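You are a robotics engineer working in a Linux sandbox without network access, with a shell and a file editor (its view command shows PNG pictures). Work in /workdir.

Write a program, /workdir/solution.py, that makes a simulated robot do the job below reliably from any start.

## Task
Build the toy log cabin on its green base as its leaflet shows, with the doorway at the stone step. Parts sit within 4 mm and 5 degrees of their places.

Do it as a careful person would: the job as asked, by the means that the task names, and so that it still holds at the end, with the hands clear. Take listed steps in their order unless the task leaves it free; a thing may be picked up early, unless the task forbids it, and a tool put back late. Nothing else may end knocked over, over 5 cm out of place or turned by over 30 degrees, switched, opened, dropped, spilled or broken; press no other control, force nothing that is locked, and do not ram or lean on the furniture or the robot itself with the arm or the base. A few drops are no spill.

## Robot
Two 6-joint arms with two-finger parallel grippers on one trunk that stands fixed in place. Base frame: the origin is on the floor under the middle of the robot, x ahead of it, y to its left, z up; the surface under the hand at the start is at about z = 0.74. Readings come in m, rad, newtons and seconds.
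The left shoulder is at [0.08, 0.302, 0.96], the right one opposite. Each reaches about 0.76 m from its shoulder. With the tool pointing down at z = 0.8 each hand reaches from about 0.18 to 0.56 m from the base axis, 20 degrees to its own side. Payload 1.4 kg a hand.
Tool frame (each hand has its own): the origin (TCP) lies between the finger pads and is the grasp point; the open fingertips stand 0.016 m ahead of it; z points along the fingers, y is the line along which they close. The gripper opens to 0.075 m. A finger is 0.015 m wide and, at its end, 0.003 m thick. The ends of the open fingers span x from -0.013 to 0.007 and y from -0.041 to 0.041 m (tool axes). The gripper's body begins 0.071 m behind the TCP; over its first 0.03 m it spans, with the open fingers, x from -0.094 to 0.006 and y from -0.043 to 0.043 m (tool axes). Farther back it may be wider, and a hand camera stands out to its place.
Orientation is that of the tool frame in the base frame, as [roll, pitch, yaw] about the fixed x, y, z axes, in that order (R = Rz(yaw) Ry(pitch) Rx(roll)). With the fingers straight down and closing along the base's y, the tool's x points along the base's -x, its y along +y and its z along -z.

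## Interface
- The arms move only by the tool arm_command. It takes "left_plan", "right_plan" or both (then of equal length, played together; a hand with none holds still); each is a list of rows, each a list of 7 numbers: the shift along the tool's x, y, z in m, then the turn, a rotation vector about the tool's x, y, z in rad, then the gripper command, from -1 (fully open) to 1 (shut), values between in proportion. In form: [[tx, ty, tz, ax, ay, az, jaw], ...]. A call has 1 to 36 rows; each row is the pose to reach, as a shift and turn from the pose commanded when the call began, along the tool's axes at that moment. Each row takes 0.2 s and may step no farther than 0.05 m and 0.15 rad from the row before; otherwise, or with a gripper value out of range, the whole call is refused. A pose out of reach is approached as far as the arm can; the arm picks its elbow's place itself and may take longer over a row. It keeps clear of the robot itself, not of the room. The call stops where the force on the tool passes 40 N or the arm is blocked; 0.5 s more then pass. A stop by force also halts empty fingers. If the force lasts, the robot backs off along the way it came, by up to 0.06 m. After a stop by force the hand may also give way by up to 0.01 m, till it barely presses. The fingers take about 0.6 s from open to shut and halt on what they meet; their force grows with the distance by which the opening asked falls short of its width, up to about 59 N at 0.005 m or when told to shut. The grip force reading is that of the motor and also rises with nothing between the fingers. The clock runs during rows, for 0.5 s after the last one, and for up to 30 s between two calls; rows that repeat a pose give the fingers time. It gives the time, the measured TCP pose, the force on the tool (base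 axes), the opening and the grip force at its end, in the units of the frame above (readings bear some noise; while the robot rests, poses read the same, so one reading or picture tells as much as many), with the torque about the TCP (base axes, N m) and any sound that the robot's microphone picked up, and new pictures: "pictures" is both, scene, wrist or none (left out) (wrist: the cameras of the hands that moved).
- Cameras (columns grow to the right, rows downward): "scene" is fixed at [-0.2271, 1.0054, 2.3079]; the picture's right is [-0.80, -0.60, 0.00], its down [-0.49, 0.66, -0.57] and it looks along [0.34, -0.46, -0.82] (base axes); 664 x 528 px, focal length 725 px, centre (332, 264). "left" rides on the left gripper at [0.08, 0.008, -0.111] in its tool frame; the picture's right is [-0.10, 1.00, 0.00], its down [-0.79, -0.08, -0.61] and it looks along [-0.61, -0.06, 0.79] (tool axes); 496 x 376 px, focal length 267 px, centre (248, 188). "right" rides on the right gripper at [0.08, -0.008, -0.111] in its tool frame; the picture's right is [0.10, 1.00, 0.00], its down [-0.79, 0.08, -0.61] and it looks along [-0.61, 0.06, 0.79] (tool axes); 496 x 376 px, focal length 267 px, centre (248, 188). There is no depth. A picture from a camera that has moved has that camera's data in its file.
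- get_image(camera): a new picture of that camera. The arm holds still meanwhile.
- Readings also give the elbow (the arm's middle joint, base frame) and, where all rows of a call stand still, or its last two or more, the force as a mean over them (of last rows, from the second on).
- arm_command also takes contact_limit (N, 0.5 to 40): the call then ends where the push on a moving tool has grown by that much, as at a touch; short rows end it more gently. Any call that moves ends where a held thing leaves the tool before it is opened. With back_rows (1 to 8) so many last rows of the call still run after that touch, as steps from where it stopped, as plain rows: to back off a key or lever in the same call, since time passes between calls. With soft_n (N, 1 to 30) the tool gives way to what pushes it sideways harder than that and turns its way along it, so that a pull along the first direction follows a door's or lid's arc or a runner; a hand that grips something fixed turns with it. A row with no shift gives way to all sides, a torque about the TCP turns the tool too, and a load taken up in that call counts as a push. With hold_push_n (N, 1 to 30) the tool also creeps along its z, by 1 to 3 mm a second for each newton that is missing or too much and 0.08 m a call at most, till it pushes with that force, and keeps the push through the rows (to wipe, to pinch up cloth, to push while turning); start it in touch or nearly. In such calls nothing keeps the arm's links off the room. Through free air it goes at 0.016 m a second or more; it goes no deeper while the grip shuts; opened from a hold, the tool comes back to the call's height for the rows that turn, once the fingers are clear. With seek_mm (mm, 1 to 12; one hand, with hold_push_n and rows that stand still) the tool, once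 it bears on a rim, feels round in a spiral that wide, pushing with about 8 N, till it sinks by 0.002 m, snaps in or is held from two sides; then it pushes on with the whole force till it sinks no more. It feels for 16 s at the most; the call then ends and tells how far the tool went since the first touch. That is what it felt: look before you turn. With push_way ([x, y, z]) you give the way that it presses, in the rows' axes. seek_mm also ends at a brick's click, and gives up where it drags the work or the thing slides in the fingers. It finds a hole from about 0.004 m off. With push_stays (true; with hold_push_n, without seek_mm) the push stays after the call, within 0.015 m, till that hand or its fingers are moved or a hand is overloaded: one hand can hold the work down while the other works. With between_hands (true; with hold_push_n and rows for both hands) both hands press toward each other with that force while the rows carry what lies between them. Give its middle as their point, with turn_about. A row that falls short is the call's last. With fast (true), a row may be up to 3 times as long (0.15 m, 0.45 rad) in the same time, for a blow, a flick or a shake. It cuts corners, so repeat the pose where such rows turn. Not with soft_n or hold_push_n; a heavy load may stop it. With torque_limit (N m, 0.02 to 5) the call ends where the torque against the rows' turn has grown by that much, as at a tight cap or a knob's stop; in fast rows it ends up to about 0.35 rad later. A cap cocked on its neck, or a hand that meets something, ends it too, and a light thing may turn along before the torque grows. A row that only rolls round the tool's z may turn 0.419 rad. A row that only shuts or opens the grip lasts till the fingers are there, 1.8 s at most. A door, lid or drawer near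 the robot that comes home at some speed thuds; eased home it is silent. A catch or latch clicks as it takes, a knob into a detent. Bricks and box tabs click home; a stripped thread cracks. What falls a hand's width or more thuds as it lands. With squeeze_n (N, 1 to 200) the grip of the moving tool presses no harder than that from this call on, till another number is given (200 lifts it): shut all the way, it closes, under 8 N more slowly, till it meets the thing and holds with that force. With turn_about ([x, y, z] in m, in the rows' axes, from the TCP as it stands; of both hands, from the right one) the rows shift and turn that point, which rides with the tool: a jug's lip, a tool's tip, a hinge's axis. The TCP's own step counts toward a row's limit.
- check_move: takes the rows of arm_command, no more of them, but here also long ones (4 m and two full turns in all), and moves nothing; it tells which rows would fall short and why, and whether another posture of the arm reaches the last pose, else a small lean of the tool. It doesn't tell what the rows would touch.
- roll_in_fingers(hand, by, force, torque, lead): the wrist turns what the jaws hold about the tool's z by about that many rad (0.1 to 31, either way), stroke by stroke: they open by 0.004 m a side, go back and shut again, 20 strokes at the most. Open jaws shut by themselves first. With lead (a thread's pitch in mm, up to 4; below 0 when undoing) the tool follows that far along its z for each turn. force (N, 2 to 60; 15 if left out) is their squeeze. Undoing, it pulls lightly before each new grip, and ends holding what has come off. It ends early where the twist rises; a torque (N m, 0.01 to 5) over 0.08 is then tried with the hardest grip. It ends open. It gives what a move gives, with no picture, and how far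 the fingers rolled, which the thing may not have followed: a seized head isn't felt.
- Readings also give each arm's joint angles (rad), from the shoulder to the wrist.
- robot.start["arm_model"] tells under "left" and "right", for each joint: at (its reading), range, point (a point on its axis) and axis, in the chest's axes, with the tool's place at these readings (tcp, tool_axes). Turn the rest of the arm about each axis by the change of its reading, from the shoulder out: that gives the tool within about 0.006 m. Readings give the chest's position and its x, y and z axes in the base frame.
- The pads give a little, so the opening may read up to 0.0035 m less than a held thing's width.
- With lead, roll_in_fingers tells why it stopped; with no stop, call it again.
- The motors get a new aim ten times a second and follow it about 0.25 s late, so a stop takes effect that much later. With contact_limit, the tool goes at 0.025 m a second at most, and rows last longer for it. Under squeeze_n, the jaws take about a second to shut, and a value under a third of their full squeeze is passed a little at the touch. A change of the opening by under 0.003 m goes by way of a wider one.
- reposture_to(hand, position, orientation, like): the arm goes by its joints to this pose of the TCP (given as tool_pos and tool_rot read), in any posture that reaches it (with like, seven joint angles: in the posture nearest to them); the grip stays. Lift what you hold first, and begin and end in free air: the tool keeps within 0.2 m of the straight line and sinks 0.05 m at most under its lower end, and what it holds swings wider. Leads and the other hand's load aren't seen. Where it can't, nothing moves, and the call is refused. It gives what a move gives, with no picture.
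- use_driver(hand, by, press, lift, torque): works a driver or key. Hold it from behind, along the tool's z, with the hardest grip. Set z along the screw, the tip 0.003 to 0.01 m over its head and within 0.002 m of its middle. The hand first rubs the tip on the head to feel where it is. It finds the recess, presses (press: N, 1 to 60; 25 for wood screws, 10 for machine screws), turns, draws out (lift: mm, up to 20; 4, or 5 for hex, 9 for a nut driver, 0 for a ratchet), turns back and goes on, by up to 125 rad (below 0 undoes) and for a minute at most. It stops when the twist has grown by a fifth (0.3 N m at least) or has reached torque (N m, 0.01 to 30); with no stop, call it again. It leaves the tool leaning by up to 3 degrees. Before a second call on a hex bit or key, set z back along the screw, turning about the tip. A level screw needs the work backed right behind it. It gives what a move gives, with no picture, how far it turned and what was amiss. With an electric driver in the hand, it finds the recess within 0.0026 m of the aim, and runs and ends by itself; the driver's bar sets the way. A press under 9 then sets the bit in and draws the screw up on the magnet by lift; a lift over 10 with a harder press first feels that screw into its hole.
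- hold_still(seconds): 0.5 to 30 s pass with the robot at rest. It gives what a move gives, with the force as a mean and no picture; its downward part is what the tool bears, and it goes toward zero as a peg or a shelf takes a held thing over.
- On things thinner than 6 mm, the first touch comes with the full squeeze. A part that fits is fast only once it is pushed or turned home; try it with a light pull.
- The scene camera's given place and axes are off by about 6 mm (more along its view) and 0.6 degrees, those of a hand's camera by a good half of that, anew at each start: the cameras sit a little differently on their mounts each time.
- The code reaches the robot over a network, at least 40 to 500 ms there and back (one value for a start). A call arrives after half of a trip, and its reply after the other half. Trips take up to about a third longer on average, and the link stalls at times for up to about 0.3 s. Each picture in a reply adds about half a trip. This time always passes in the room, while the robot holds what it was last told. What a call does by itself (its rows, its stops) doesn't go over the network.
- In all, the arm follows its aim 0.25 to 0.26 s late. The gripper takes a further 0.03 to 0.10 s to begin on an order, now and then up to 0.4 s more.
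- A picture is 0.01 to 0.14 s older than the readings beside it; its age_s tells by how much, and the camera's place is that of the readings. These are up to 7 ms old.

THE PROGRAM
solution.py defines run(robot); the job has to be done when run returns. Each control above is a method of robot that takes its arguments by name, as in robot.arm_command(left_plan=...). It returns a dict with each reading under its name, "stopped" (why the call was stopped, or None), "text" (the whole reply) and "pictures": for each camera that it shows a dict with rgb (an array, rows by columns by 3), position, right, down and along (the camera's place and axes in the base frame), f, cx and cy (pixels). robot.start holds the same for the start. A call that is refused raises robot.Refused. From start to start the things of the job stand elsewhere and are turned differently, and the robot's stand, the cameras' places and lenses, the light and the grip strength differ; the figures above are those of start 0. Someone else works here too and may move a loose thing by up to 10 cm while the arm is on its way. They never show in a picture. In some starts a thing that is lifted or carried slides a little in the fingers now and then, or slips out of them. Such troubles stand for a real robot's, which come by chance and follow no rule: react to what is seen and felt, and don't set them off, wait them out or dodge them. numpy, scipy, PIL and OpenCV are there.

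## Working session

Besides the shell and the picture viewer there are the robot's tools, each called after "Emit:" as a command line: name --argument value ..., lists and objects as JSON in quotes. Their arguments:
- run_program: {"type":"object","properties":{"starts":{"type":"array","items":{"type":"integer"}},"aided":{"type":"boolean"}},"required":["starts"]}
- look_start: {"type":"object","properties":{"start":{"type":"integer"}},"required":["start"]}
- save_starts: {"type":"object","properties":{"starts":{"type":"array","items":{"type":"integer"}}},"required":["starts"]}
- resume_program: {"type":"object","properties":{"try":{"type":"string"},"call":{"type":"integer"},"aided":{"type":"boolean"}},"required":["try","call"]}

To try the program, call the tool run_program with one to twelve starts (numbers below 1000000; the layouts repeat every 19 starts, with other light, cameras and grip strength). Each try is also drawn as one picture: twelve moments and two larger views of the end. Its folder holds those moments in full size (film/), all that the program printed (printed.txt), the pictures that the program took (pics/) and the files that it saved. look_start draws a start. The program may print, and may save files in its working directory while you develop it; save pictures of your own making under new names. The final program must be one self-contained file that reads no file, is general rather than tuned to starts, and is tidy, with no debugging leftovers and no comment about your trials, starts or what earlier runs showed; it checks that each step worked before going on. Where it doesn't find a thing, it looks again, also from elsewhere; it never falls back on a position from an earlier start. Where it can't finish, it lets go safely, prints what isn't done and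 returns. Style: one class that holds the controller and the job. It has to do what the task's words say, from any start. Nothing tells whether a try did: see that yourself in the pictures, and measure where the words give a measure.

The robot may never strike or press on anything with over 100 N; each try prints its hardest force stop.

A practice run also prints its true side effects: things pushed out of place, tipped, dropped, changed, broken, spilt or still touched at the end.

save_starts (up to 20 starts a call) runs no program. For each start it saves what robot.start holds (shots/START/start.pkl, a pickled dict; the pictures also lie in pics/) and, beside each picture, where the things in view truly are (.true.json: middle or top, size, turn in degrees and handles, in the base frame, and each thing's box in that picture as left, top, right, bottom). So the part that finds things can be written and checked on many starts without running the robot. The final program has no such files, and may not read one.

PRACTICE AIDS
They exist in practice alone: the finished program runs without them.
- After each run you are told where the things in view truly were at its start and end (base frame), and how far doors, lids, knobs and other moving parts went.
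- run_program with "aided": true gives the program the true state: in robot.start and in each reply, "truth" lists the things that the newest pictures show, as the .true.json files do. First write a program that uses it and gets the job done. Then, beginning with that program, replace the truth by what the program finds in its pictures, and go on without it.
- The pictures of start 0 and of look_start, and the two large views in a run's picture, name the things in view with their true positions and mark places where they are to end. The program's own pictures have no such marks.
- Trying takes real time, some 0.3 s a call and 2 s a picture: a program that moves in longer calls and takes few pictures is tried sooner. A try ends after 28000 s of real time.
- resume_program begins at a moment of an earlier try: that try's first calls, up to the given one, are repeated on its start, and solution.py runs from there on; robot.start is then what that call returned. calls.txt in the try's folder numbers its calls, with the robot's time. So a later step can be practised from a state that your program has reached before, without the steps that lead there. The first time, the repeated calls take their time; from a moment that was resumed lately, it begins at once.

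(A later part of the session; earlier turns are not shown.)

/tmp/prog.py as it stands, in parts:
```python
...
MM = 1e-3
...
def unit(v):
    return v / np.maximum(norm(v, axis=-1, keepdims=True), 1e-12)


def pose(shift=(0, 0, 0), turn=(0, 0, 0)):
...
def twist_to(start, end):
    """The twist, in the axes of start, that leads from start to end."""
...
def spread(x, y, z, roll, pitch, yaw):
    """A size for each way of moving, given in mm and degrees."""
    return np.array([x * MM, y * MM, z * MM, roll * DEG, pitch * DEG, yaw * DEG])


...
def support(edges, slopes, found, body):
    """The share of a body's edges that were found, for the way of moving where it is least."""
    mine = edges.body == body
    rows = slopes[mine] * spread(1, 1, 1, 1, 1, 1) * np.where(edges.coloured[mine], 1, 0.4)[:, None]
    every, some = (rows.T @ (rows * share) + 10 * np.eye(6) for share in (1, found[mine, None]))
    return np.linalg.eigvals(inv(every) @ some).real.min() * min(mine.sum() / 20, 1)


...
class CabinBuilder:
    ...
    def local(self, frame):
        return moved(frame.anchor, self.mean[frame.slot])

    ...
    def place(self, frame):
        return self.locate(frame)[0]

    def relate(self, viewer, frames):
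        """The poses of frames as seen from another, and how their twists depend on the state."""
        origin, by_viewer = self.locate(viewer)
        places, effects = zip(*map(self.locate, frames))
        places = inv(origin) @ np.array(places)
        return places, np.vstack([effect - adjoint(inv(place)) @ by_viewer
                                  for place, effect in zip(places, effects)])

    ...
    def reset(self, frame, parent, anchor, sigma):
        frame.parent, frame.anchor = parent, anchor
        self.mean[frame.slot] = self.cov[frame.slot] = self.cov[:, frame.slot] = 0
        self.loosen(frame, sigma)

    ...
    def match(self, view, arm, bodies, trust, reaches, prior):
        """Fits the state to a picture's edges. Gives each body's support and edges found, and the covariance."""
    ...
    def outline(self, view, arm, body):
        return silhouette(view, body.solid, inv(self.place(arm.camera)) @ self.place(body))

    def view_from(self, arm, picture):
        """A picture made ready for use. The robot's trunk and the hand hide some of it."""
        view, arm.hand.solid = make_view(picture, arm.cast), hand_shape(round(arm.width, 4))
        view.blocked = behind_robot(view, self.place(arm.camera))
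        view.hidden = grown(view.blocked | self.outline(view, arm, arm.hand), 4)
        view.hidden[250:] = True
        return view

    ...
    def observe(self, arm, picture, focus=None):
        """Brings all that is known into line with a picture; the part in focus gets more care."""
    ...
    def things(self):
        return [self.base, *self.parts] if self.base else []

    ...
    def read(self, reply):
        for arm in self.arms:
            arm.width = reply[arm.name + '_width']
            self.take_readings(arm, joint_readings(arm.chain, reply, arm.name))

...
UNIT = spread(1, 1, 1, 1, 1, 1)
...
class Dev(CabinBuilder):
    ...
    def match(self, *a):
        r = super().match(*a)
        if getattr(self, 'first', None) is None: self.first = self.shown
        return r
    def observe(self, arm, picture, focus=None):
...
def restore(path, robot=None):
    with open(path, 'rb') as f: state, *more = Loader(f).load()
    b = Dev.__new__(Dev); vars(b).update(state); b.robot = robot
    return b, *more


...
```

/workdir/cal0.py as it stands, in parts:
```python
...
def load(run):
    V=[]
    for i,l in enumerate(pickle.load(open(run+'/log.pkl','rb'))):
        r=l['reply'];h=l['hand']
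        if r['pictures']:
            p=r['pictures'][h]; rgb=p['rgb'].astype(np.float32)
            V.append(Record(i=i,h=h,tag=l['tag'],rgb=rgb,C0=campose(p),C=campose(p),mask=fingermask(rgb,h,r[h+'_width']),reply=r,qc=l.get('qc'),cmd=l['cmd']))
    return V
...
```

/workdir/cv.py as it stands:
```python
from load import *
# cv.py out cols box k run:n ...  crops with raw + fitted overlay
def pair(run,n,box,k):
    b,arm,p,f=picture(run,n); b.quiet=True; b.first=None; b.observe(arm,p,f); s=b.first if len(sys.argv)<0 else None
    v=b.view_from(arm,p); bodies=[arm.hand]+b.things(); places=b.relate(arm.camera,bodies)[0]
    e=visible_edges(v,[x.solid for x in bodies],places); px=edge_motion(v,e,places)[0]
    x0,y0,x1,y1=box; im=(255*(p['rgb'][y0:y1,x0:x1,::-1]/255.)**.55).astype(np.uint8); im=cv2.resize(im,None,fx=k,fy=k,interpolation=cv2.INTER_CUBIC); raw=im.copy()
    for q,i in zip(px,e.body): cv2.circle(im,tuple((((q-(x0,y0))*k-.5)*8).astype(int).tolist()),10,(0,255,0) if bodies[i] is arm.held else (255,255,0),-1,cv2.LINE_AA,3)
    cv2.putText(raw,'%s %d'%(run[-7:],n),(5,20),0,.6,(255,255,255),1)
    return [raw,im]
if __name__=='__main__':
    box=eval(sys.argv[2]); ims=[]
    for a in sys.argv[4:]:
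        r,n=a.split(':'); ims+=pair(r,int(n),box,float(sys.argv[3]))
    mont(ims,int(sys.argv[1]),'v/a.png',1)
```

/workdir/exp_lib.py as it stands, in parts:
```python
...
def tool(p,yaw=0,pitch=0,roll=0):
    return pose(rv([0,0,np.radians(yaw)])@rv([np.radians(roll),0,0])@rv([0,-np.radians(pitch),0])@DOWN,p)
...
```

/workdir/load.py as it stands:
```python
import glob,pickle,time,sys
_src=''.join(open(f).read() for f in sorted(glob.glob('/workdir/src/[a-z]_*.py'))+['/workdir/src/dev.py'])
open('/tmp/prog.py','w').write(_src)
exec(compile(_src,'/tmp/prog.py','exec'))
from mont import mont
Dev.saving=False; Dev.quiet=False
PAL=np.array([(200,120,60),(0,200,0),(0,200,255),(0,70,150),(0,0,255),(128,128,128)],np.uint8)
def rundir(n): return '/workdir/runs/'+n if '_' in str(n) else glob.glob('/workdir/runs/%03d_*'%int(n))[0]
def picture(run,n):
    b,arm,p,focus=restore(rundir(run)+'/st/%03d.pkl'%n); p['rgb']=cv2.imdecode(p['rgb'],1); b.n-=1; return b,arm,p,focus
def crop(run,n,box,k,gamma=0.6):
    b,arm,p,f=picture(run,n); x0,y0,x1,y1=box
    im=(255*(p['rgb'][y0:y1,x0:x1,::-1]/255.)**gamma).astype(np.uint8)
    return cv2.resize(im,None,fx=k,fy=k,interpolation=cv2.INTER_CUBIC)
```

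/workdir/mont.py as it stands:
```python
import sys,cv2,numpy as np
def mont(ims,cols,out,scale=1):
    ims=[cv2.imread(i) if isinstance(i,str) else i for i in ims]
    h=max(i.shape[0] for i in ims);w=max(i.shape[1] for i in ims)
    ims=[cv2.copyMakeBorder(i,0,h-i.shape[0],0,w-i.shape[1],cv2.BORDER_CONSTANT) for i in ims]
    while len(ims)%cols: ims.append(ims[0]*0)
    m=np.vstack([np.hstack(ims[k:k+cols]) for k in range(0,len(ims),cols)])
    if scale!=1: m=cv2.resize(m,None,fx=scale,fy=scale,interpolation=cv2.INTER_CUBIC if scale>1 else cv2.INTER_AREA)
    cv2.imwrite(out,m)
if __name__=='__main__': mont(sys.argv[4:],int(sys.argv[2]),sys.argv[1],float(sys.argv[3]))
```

View /workdir/v/a.png

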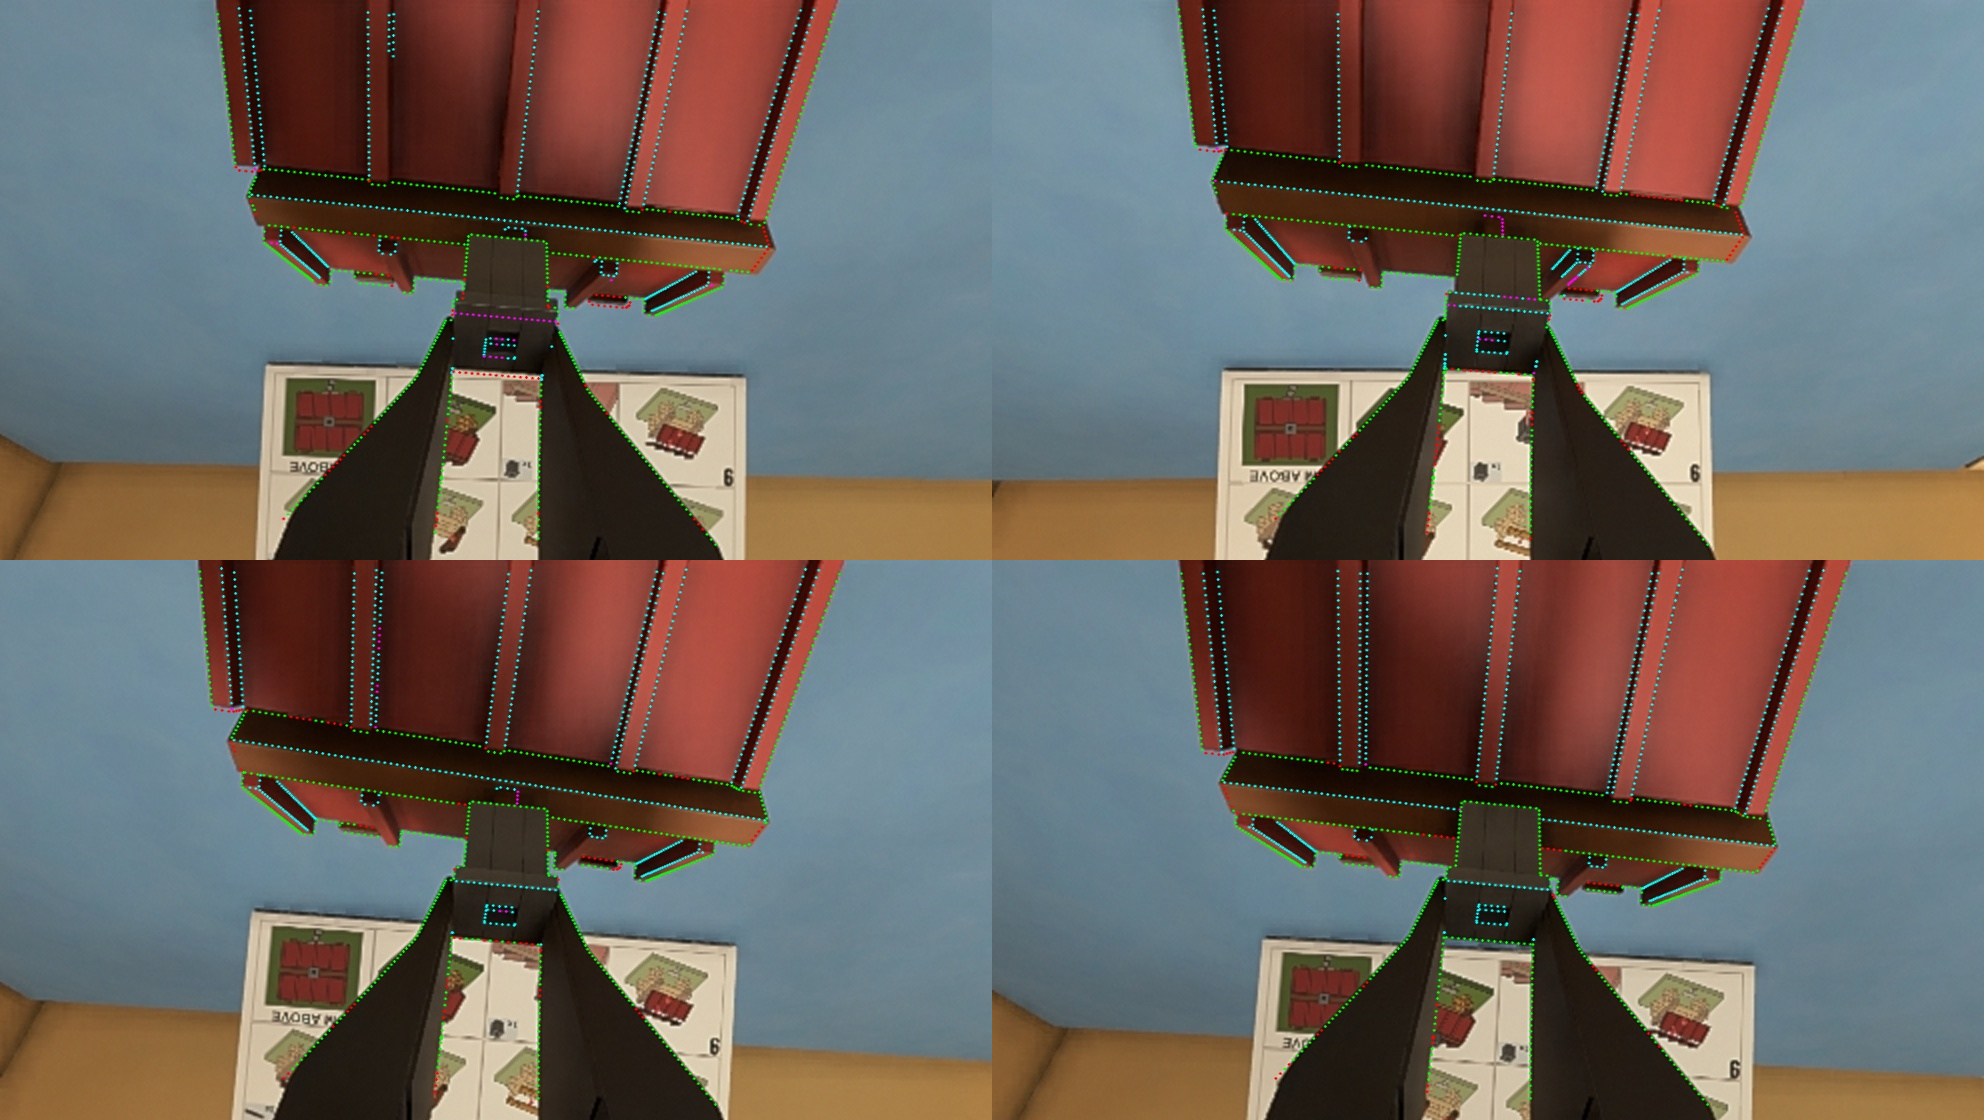

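```bash
cd /workdir; sed -n '/^c614 p217 travel/,/^c632/p' runs/015_start22/log.txt | grep -E ' (miss|drive) ' | cut -c1-130|uniq; cat > d6.py <<'E'
from load import *
c={n:(f,kw,r) for n,f,kw,r in pickle.load(open('runs/015_start22/calls.pkl','rb'))}
for n in range(614,633):
    r=c[n][2]; print(n,np.round(r['right_tool_pos'],4).tolist(),r['right_joint angles'],r['right_contact_force'],r['right_width'])
b,arm,p,f=picture('015_start22',221); b.quiet=True; b.observe(arm,p,f)
for q in b.parts:
    if q.seat: print(q.kind,twist_to(q.due,b.local(q))/UNIT)
print(b.place(b.base)[:3,3]*1000, twist_to(np.eye(4),b.local(f))/UNIT, f.grip.tool[:3,3]*1000, inv(b.local(f))[:3,3]*1000)
E
python3 d6.py; grep -h -A12 -E '"(chimney|ridge beam)"' shots/5/pics/*scene*.true.json | tr -d ' \n' | cut -c1-900
```

```text
c615 p217 drive 23 [-1  1  1 -1  1  1] [-3.  -4.2 26.5 -1.9 -3.3 -3.1] 
c615 p218 miss [-3.5 -3.6 -1.6 -0.6 -3.7  0.3] [-9.3 -9.5 -0.8 -0.4 -1.8  0.2]
c616 p218 drive 2 [ 0  1  0 -1  0  1] [ 0.  -4.6 -0.  16.2 -0.  -0.5] 
c616 p218 miss [-3.1 -2.9 -1.3 -0.4 -3.7  0.4] [-8.4 -7.6 -0.7 -0.3 -1.8  0.2]
c617 p218 drive 2 [ 0  1  0 -1  0 -1] [-0.  -4.7 -0.  11.9 -0.  -5.1] 
c617 p218 miss [-2.  -2.6 -1.4 -0.4 -3.9 -0.1] [-5.7 -6.8 -0.7 -0.3 -1.9 -0.1]
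c618 p218 drive 2 [ 0  1  0 -1  0  1] [ 0.  -4.2 -0.  11.1  0.  -6.7] 
c618 p218 miss [-1.8 -2.2 -1.5 -0.3 -4.   0.1] [-5.2 -5.8 -0.8 -0.2 -1.9  0. ]
c619 p218 drive 2 [ 0  1  0 -1  0  1] [ 0.  -4.9  0.   9.3  0.  -2.4] 
c619 p218 miss [-1.6 -1.8 -1.6 -0.2 -4.   0.3] [-4.6 -4.9 -0.8 -0.2 -1.9  0.1]
c620 p218 drive 2 [ 0  1  0 -1  0  1] [-0.  -4.6 -0.   8.5 -0.  -3.1] 
c620 p218 miss [-1.5 -1.6 -1.5 -0.2 -4.   0.3] [-4.4 -4.3 -0.8 -0.2 -1.9  0.2]
c621 p218 drive 2 [0 0 0 0 1 1] [ -0.   -0.    0.    0.   -2.5 -13.2] 
c621 p218 miss [-0.8 -1.7 -2.   0.1 -4.2  2.8] [-3.  -4.9 -1.  -0.  -2.   1.4]
c622 p218 drive 2 [ 0  0  0 -1 -1 -1] [ 0.  -0.   0.  -4.5 -0.1  7.5] 
c623 p218 drive 1 [0 0 0 0 0 0] [ 0. -0.  0. -0.  0. -0.] 
c623 p219 miss [ 0.6  1.5 -2.3  0.5 -4.4  0. ] [ 0.4  3.1 -1.1  0.2 -2.1  0. ]
c624 p219 drive 2 [-1  1  0  0 -1 -1] [ 0.4 -3.8  0.  -0.  -3.2  2.7] 
c624 p219 miss [ 0.3  1.1 -1.2  2.4 -2.2 -0.6] [ 0.1  2.5 -0.6  1.2 -1.  -0.3]
c625 p219 drive 2 [ 0  0  0  0  0 -1] [ 0.  -0.   0.  -0.  -0.   3.6] 
c625 p219 miss [ 0.3  0.7 -1.8  2.3 -2.2 -1.4] [-0.1  1.1 -0.9  1.1 -1.  -0.7]
c626 p219 drive 2 [ 0  1  0  0  0 -1] [ 0.  -3.  -0.   0.  -0.  -0.8] 
c626 p219 miss [ 0.1  0.5 -1.2  2.2 -2.2 -1.8] [-0.2  0.9 -0.6  1.1 -1.  -0.9]
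c627 p219 drive 1 [0 0 0 0 0 0] [-0. -0.  0. -0.  0. -0.] 
c627 p220 miss [-0.1  0.8 -2.   2.1 -2.3 -1.8] [-1.2  1.4 -1.   1.  -1.  -0.9]
c628 p220 drive 4 [0 1 0 0 0 0] [  0.  -16.1  -0.    0.   -0.   -0. ] 
c629 p220 drive 4 [0 1 0 0 0 0] [  0.  -19.6  -0.    0.   -0.    0. ] 
c630 p220 drive 4 [0 1 0 0 0 0] [ -0.  -20.6  -0.    0.    0.    0. ] 
c631 p220 drive 1 [0 0 0 0 0 0] [-0. -0. -0.  0. -0.  0.] 
c632 p221 drive 4 [ 0  1 -1  1  0  0] [ 0.   6.7 -1.2 -1.2  0.  -0. ] 
614 [0.3083, 0.0434, 0.8156] [0.939, 0.574, 0.0, 1.754, 0.51, 1.384, -0.716] [-2.1, -0.2, -4.8] 0.0254
615 [0.4569, -0.0217, 0.9288] [0.651, 0.773, 0.0, 0.949, 1.154, 1.838, 0.628] [-7.1, -5.5, 0.3] 0.0254
616 [0.4572, -0.021, 0.9284] [0.651, 0.775, 0.0, 0.949, 1.152, 1.836, 0.63] [-3.4, -3.6, 2.8] 0.0254
617 [0.4583, -0.0207, 0.9288] [0.649, 0.775, 0.0, 0.949, 1.147, 1.836, 0.616] [-7.4, -4.3, 1.6] 0.0254
618 [0.4585, -0.0203, 0.9288] [0.651, 0.775, 0.0, 0.948, 1.147, 1.836, 0.621] [-11.0, -8.4, 0.2] 0.0254
619 [0.4586, -0.0201, 0.9288] [0.651, 0.775, 0.0, 0.948, 1.145, 1.836, 0.627] [-6.6, -5.6, 1.9] 0.0254
620 [0.4587, -0.0199, 0.9287] [0.651, 0.775, 0.0, 0.948, 1.145, 1.836, 0.627] [-3.9, -2.2, 3.7] 0.0254
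621 [0.4585, -0.0206, 0.9296] [0.649, 0.773, 0.0, 0.949, 1.152, 1.845, 0.67] [2.6, 2.4, 2.3] 0.0254
622 [0.4609, -0.0175, 0.93] [0.649, 0.771, 0.0, 0.949, 1.131, 1.831, 0.625] [2.2, 1.8, 0.3] 0.0254
623 [0.4616, -0.0172, 0.9303] [0.649, 0.771, 0.0, 0.949, 1.126, 1.831, 0.621] [3.8, 3.9, 1.4] 0.0254
624 [0.4624, -0.019, 0.9281] [0.628, 0.775, 0.0, 0.949, 1.124, 1.773, 0.599] [-11.2, -6.9, -0.5] 0.0254
625 [0.4624, -0.0193, 0.9293] [0.628, 0.771, 0.0, 0.951, 1.124, 1.772, 0.586] [-1.7, 0.0, -0.6] 0.0254
626 [0.4623, -0.0191, 0.9283] [0.628, 0.775, 0.0, 0.949, 1.124, 1.772, 0.579] [-9.0, -5.8, 1.1] 0.0254
627 [0.4626, -0.0193, 0.9292] [0.628, 0.773, 0.0, 0.951, 1.124, 1.772, 0.579] [0.5, 1.4, 0.9] 0.0254
628 [0.4627, -0.0189, 0.9277] [0.628, 0.778, 0.0, 0.946, 1.126, 1.772, 0.579] [-12.5, -7.6, 1.7] 0.0254
629 [0.4629, -0.0185, 0.9277] [0.628, 0.782, 0.0, 0.941, 1.127, 1.772, 0.579] [-6.8, -4.4, 4.4] 0.0254
630 [0.4634, -0.0182, 0.9273] [0.628, 0.787, 0.0, 0.932, 1.133, 1.772, 0.579] [-12.2, -8.5, 3.0] 0.0254
631 [0.4636, -0.0184, 0.9289] [0.628, 0.784, 0.0, 0.93, 1.134, 1.772, 0.579] [1.9, 1.6, 1.6] 0.0254
632 [0.4637, -0.0181, 0.9286] [0.628, 0.794, 0.0, 0.915, 1.147, 1.772, 0.579] [-12.7, -7.9, -3.7] 0.0254
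roof panel [-2.2 -0.3 -0.4  0.4  0.3 -0.6]
medium log [-0.3 -0.2 -0.8  0.6 -0.1  0.1]
medium log [-0.2 -0.4 -0.5 -0.1 -0.1  0. ]
roof panel [-2.9  0.1 -0.6  0.  -0.2 -0.8]
long log [ 0.3  0.  -0.5 -0.5  0.1  0.1]
long log [-0.1 -0.2 -0.4 -0.8  0.   0.2]
short log [-0.8  0.5 -0.7  0.3 -0.5  0.3]
long log [-0.3  0.6 -0.5 -0.2  0.2 -0.8]
short log [-0.4  0.4 -0.5  0.2  0.2 -0.6]
long log [-0.   0.5 -0.3 -0.6 -0.  -0.4]
short log [ 0.4  1.  -0.6  0.5 -0.9  0.2]
short log [ 0.1  0.7 -0.6  1.1  0.5 -0.6]
medium log [ 0.  -0.9 -0.5  0.6 -0.3 -0.7]
ridge beam [ 1.5 -2.1  1.4  1.1  0.1 -0.6]
gable [ 1.2  0.  -0.5  0.4 -0.2 -0.4]
medium log [-0.9 -1.1 -0.4 -0.  -0.1 -0.2]
gable [ 0.5  1.9 -0.3  1.  -0.1 -0.6]
[468.1 -12.4 740.1] [  11.7   -0.2   38.6 -178.2    0.1   25.6] [ 4.4 -0.  36.6] [-0.4 -0.1 40.4]
```

```bash
cd /workdir; python3 - <<'E'
import json,glob
seen={}
for f in sorted(glob.glob('shots/*/pics/*.true.json')):
    d=json.load(open(f)); d=d if isinstance(d,list) else d.get('things',d)
    for t in d:
        k=t.get('name'); 
        if k not in seen: seen[k]=t; print(t)
E
ls runs/015_start22/film; grep -n "^ *6[0-9][0-9]" runs/015_start22/calls.txt | sed -n '10,12p' | cut -c1-150
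```

```text
{'name': 'cabin base', 'centre': [0.345, 0.111, 0.756], 'size': [0.22, 0.19, 0.032], 'yaw': 86.0, 'tilt': 0, 'foot_top_z': [0.74, 0.772], 'box': [0, 36, 192, 174]}
{'name': 'short log', 'centre': [0.348, 0.514, 0.75], 'size': [0.054, 0.021, 0.019], 'yaw': -112.0, 'tilt': 0, 'foot_top_z': [0.74, 0.759], 'box': [369, 71, 416, 97]}
{'name': 'long log', 'centre': [0.301, 0.356, 0.75], 'size': [0.164, 0.021, 0.019], 'yaw': -87.0, 'tilt': 0, 'foot_top_z': [0.74, 0.759], 'box': [206, 40, 339, 82]}
{'name': 'medium log', 'centre': [0.315, -0.046, 0.75], 'size': [0.134, 0.021, 0.019], 'yaw': -6.0, 'tilt': 0, 'foot_top_z': [0.74, 0.759], 'box': [0, 102, 27, 150]}
{'name': 'gable', 'centre': [0.35, -0.294, 0.765], 'size': [0.018, 0.152, 0.05], 'yaw': -98.0, 'tilt': 0, 'foot_top_z': [0.74, 0.79]}
{'name': 'roof panel', 'centre': [0.57, -0.181, 0.749], 'size': [0.164, 0.067, 0.019], 'yaw': -129.0, 'tilt': 0, 'foot_top_z': [0.74, 0.759], 'box': [0, 212, 67, 256]}
00_0s.png
01_61s.png
02_134s.png
03_225s.png
04_347s.png
05_538s.png
06_829s.png
07_1031s.png
08_1275s.png
09_1568s.png
10_2031s.png
11_2414s.png
609:609 1296.8 s arm_command
610:610 1304.3 s arm_command
611:611 1309.1 s arm_command
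```

```bash
cd /workdir; python3 - <<'E'
import json,glob
seen={}
for f in sorted(glob.glob('shots/*/pics/*.true.json')+glob.glob('runs/*/pics/*.true.json')):
    d=json.load(open(f)); d=d if isinstance(d,list) else d.get('things',d)
    for t in d:
        k=t.get('name'); 
        if k in('chimney','ridge beam') and seen.get(k,0)<3: seen[k]=seen.get(k,0)+1; print(f,t)
print(seen)
E
python3 cv.py 4 '(200,70,300,200)' 4.5 015_start22:217 015_start22:218 015_start22:219 015_start22:221 015_start22:222 015_start22:246
```

```text
{}
```

View /workdir/v/a.png

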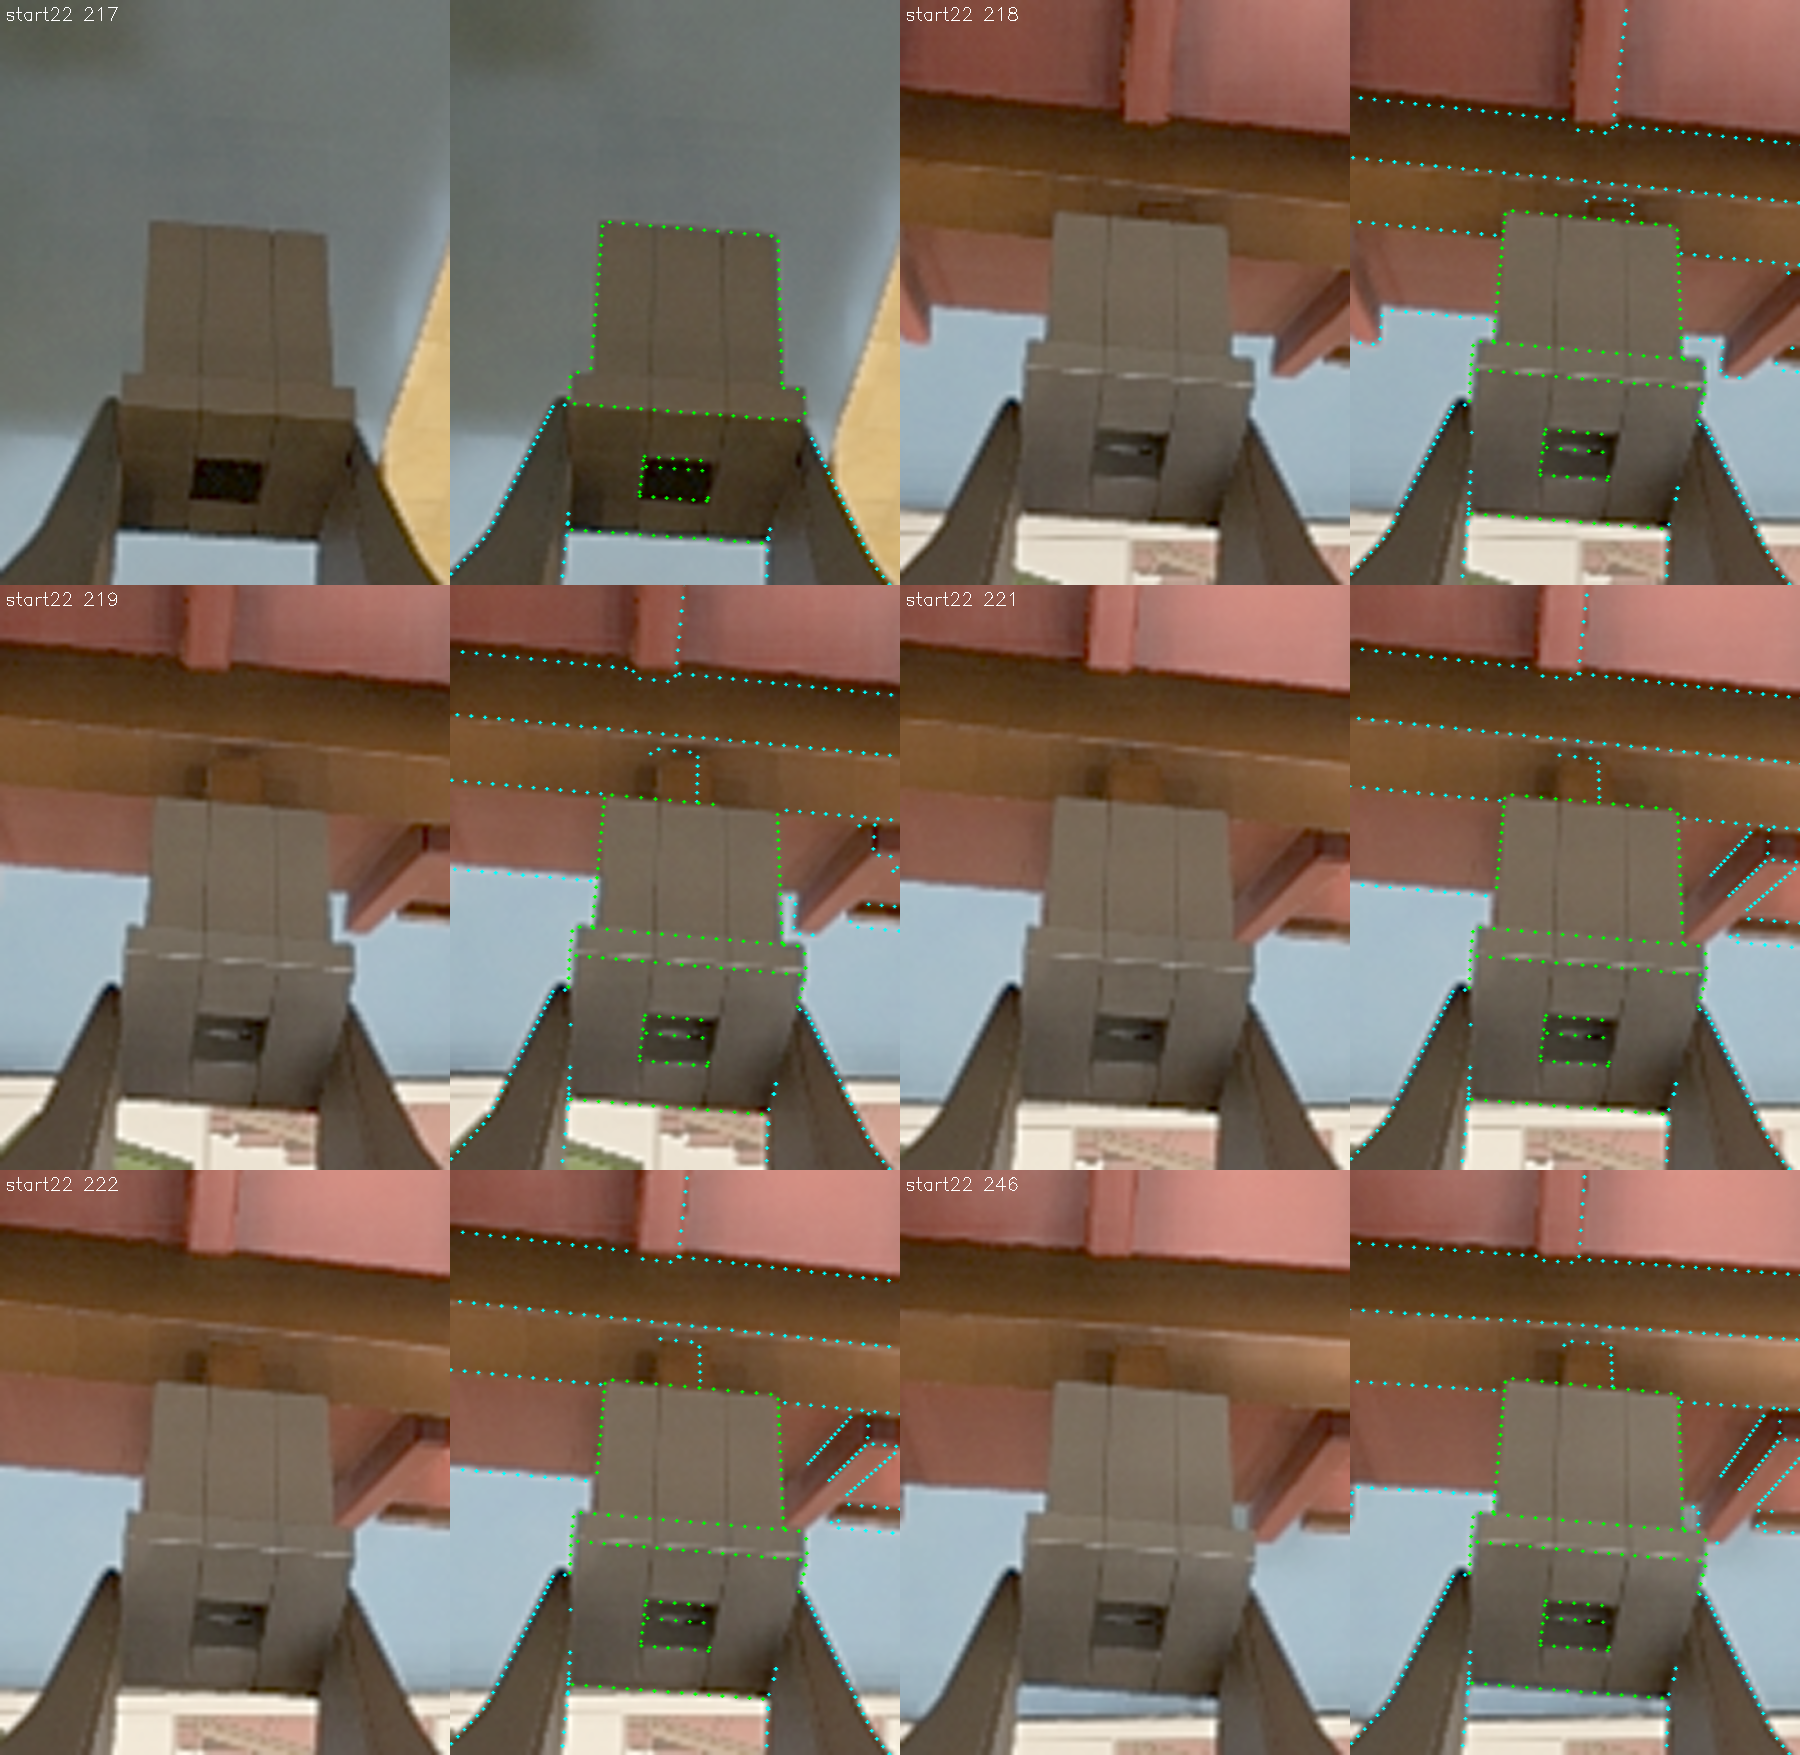

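```bash
cd /workdir; cat > sl0.py <<'E'
from load import *
import re
# change of the held pose between successive pictures with no contact between (lift -> after travel)
for d in sorted(glob.glob('runs/%s*'%sys.argv[1])):
    L=open(d+'/log.txt').read().split('\n'); out=[]
    for i,l in enumerate(L):
        if ' gripped ' in l:
            n=int(l.split()[1][1:])
            try: S=[restore(d+'/st/%03d.pkl'%k) for k in (n+1,n+2,n+3)]
            except Exception: continue
            if not all(s[1].held for s in S): continue
            P=[s[0].local(s[1].held) for s in S]; h=S[0][1].held; c=pose(h.grip.tool[:3,3]+h.grip.tool[:3,2]*.008)
            t=[twist_to(P[k]@c,P[k+1]@c)/UNIT for k in (0,1)]
            for k in (0,1):
                if abs(t[k][:3]).max()>1.6 or abs(t[k][3:]).max()>2.5: out.append('p%d %s %s %s %s sup %.2f'%(n+1+k,h.kind[:5],('lift','trav')[k],h.grip.label,t[k],S[k+1][1].held.support))
    print(d); print('\n'.join('   '+o for o in out))
E
python3 sl0.py 015
```

```text
runs/015_start0
   p77 mediu lift (-3, 0, 0, 0, 0, 0) [-2.2  0.1 -0.   0.1  0.3 -0.3] sup 0.98
   p160 chimn trav (0, 0, 0, 40, 0, 0) [-2.1 -0.  -1.5  0.1 -1.3  0. ] sup 0.52
runs/015_start11
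   p15 long  lift (-12, 0, 0, 20, 0, 0) [ 0.2  0.6  2.3 -0.6 -0.3  0.1] sup 0.92
   p34 mediu lift (-3, 0, 0, 20, 0, 0) [-1.9  0.2 -0.4 -0.2 -0.  -0.3] sup 0.98
   p42 mediu lift (-3, 0, 0, 20, 0, 0) [-0.1  0.2  3.8 -8.  -0.1 -0.2] sup 0.97
   p124 ridge trav (-14, 0, 0, 30, 0, 0) [ 4.1 -0.5  0.1  0.4  0.7  0.1] sup 0.37
   p141 roof  lift (0, 0, 90, 0, 0, 0) [ 0.  -2.8  1.6 -0.3 -0.2 -0. ] sup 0.96
runs/015_start12
   p25 short trav (0, 0, 90, 20, 0, 0) [ 0.2  1.9 -1.2 -1.  -0.1 -0.1] sup 0.96
   p39 mediu trav (-3, 0, 0, 20, 0, 0) [-2.  -0.3  0.5  1.5 -0.6 -0.1] sup 0.38
   p62 short trav (0, 0, 90, 20, 0, 0) [ 0.1  1.8 -1.2  0.1 -0.1 -0.2] sup 0.78
runs/015_start20
   p27 short lift (0, 0, 90, 0, 0, 0) [-0.   1.7  0.5  0.5 -0.  -0.1] sup 0.97
   p106 gable lift (-14, 0, 0, 10, 0, 0) [-1.8 -0.1  2.6  0.9  0.5 -0.8] sup 0.95
   p116 gable trav (-14, 0, 0, 0, 0, 0) [ 2.1  0.2  3.  -0.1 -1.2  0.4] sup 0.45
   p186 roof  lift (0, -26, 90, 50, 0, 0) [ 0.  -1.5 -2.6  0.2 -0.1  0.1] sup 0.74
   p198 chimn trav (-7, 0, 0, 55, 0, 15) [ 0.8 -0.7  1.7  0.2  0.3  0.2] sup 0.53
runs/015_start22
   p90 short lift (0, 0, 90, 20, 0, 0) [-0.  -3.3  1.6  0.8 -0.  -0.1] sup 0.89
   p144 ridge lift (-72, 0, 0, 30, 16, 0) [-7.5  0.6 -5.8 -0.3  2.9  0. ] sup 0.83
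   p172 chimn trav (0, 0, 0, -20, 0, 0) [-0.2 -0.2  1.8  0.1 -2.1  0.1] sup 0.81
   p218 chimn trav (0, 0, 0, 20, 0, 0) [ 0.9  0.1 -2.8 -0.4  4.8 -0.3] sup 0.68
runs/015_start25
   p48 mediu lift (-3, 0, 0, 10, 0, 0) [-1.6 -0.1  1.1 -0.1  0.4 -0.2] sup 0.94
   p72 short lift (0, 0, 90, 20, 0, 0) [ 0.  -2.6  1.2  0.5  0.  -0. ] sup 0.86
   p164 ridge lift (-74, 0, 0, 45, 0, -15) [ 0.8 -0.5  2.3  0.   1.3  0.3] sup 0.75
   p185 roof  lift (0, -15, 90, 50, 0, 0) [ 0.  -0.9 -1.6  0.3 -0.1  0. ] sup 0.78
runs/015_start27

runs/015_start4
   p181 chimn trav (0, 0, 0, 30, 0, 0) [ 2.2  0.  -0.6 -0.3  0.4  0.2] sup 0.38
```

```bash
cd /workdir; cat > d7.py <<'E'
from load import *
import re
def free(run,n):
    b,arm,p,f=picture(run,n); b.quiet=True; b.observe(arm,p,f); v=b.view_from(arm,p)
    ridge=[q for q in b.parts if q.kind=='ridge beam'][0]; ch=arm.held
    seat=pose((0,0,.0214)); rel=lambda:(inv(b.place(ridge)@seat)@b.place(ch))[:3,3]/MM
    dist=lambda q,z:norm((inv(b.place(arm.camera))@b.place(q)@pose((0,0,z)))[:3,3])/MM
    r0=rel(); d0=dist(ridge,.0214),dist(ch,0)
    bodies=[arm.hand]+[q for q in b.things() if (b.outline(v,arm,q)&~v.hidden).sum()>40]
    for q in (ridge,ch): b.reset(q,q.parent,b.local(q),spread(10,10,10,8,8,8))
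    tr=np.array([q in(ridge,ch) for q in bodies],float)
    fit=b.match(v,arm,bodies,tr,(3,2,2),b.mean); b.cov=fit.cov
    s=[]
    for q in (ridge,ch):
        pl,e=b.relate(arm.camera,[q]); ray=unit(inv(pl[0])[:3,3]); s.append(np.sqrt(ray@(e@b.cov@e.T)[:3,:3]@ray)/MM)
    print(run,n,'lean',ch.grip.label[3],'rel',r0,'free',rel(),'ddist ridge %.1f+-%.1f chim %.1f+-%.1f'%(dist(ridge,.0214)-d0[0],s[0],dist(ch,0)-d0[1],s[1]),'sup',fit.support[[bodies.index(ridge),bodies.index(ch)]].round(2).tolist())
for a in sys.argv[1:]:
    r,ns=a.split(':')
    for n in ns.split(','): free('015_start'+r,int(n))
E
python3 d7.py 22:218,221,233,245,257,264,267,271 0:163,180,204,206 20:207,220,225,229 12:170,180 4:185,194 25:215,217
```

```text
015_start22 218 lean 20 rel [-3.2  3.3 16.5] free [-3.3 -0.1 13.2] ddist ridge -2.4+-0.8 chim 1.8+-1.7 sup [0.96, 0.7]
015_start22 221 lean 20 rel [ 1.4 -0.5 17.1] free [ 0.2 -3.9 13.9] ddist ridge -2.3+-0.8 chim 1.7+-1.6 sup [0.95, 0.74]
015_start22 233 lean 20 rel [ 0.2 -1.5 16.4] free [-0.8 -4.  13.5] ddist ridge -2.0+-0.8 chim 1.5+-1.6 sup [0.92, 0.83]
015_start22 245 lean 20 rel [ 0.3 -1.5 15.8] free [-0.5 -3.8 13.1] ddist ridge -1.6+-0.7 chim 1.8+-1.6 sup [0.92, 0.93]
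015_start22 257 lean 20 rel [ 0.5 -0.4 14.9] free [ 2.  -0.9 14.1] ddist ridge -1.4+-0.7 chim -0.6+-1.6 sup [0.91, 0.79]
015_start22 264 lean 20 rel [ 0.5  0.9 13.5] free [ 0.4  0.7 12.9] ddist ridge -1.2+-0.7 chim -0.7+-1.6 sup [0.88, 0.7]
015_start22 267 lean 20 rel [-0.9  1.8  3.1] free [-0.1  1.3  2.2] ddist ridge -1.3+-0.6 chim -0.2+-1.5 sup [0.89, 1.0]
015_start22 271 lean 20 rel [0.5 1.1 2.3] free [0.5 0.6 1.5] ddist ridge -1.1+-0.6 chim -0.2+-1.5 sup [0.77, 0.99]
015_start0 163 lean 40 rel [-0.6 -0.3 13.7] free [ 1.6 -0.8 14.5] ddist ridge 1.6+-6.4 chim -0.6+-1.3 sup [0.97, 0.51]
015_start0 180 lean 40 rel [ 0.6  0.2 13.6] free [ 3.4  0.4 14.5] ddist ridge 1.3+-7.8 chim -1.8+-1.3 sup [0.73, 0.53]
015_start0 204 lean 0 rel [0.5 0.8 8.2] free [ 3.5 -0.  13. ] ddist ridge 4.4+-6.1 chim -1.3+-1.5 sup [0.99, 0.87]
015_start0 206 lean 0 rel [0.1 0.4 0.6] free [4.5 0.3 2.3] ddist ridge 2.3+-7.9 chim -1.4+-1.5 sup [1.0, 0.91]
015_start20 207 lean 10 rel [ 0.5  0.5 14.9] free [-0.   0.6 14.6] ddist ridge -1.0+-5.5 chim -1.0+-1.6 sup [0.64, 0.85]
015_start20 220 lean 10 rel [ 0.8  1.3 14.8] free [ 1.1  1.3 13.5] ddist ridge -3.3+-4.0 chim -1.9+-1.5 sup [0.62, 0.89]
015_start20 225 lean 10 rel [-0.9 -0.3  6.4] free [-2.7  0.   7.7] ddist ridge 0.6+-7.0 chim -1.5+-1.5 sup [0.61, 0.96]
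015_start20 229 lean 10 rel [-0.3  0.3  3.6] free [5.8 0.3 1.5] ddist ridge -6.7+-7.7 chim -1.7+-1.6 sup [0.77, 0.94]
015_start12 170 lean 20 rel [ 0.1 -0.   7.5] free [ 4.2 -0.4  8. ] ddist ridge 3.0+-8.5 chim -0.1+-1.5 sup [0.81, 0.79]
015_start12 180 lean 20 rel [0.7 0.3 1.6] free [-2.1  0.4 -0.8] ddist ridge -4.7+-5.9 chim -1.1+-1.6 sup [0.91, 0.85]
015_start4 185 lean 30 rel [ 0.3  0.3 11.8] free [ 0.5 -0.7 12.3] ddist ridge 0.4+-0.9 chim -0.9+-3.3 sup [0.75, 0.38]
015_start4 194 lean 30 rel [-0.5 -0.9  1.7] free [-1.  -2.6  2.3] ddist ridge -0.3+-0.8 chim -2.1+-1.4 sup [0.74, 0.49]
015_start25 215 lean 30 rel [-0.4  0.4  6.9] free [-2.5 -0.5  5.9] ddist ridge -0.2+-7.9 chim -1.1+-1.4 sup [0.94, 0.93]
015_start25 217 lean 30 rel [0.  0.7 2.8] free [-2.5  0.7  8. ] ddist ridge 4.0+-8.0 chim -0.8+-1.4 sup [0.83, 0.89]
```

```bash
cd /workdir; ls runs; grep -rlE "chimney" --include=*.txt --include=*.json runs | head -20; grep -rhoE "'name': '(chimney|ridge beam)'[^}]*" --include=*.txt runs | head; ls runs/006*/ | head -20
```

```text
002_start6
003_start10
004_start10
005_start9
006_start9
007_start13
008_start5
009_start5
010_start5
011_start5
012_start3
012_start5
013_start1
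013_start3
013_start6
013_start8
014_start1
015_start0
015_start11
015_start12
015_start20
015_start22
015_start25
015_start27
015_start4
016_start27
runs/015_start12/log.txt
runs/015_start12/live.txt
runs/015_start11/log.txt
runs/015_start11/live.txt
runs/015_start11/printed.txt
runs/015_start0/log.txt
runs/015_start0/live.txt
runs/015_start27/log.txt
runs/015_start27/live.txt
runs/015_start27/printed.txt
runs/015_start25/log.txt
runs/015_start25/live.txt
runs/008_start5/log.txt
runs/013_start3/log.txt
runs/013_start3/printed.txt
runs/012_start3/log.txt
runs/015_start20/log.txt
runs/015_start20/live.txt
runs/013_start8/log.txt
runs/013_start8/printed.txt
calls.txt
film
film.png
log.pkl
pics
printed.txt
solution.py
```

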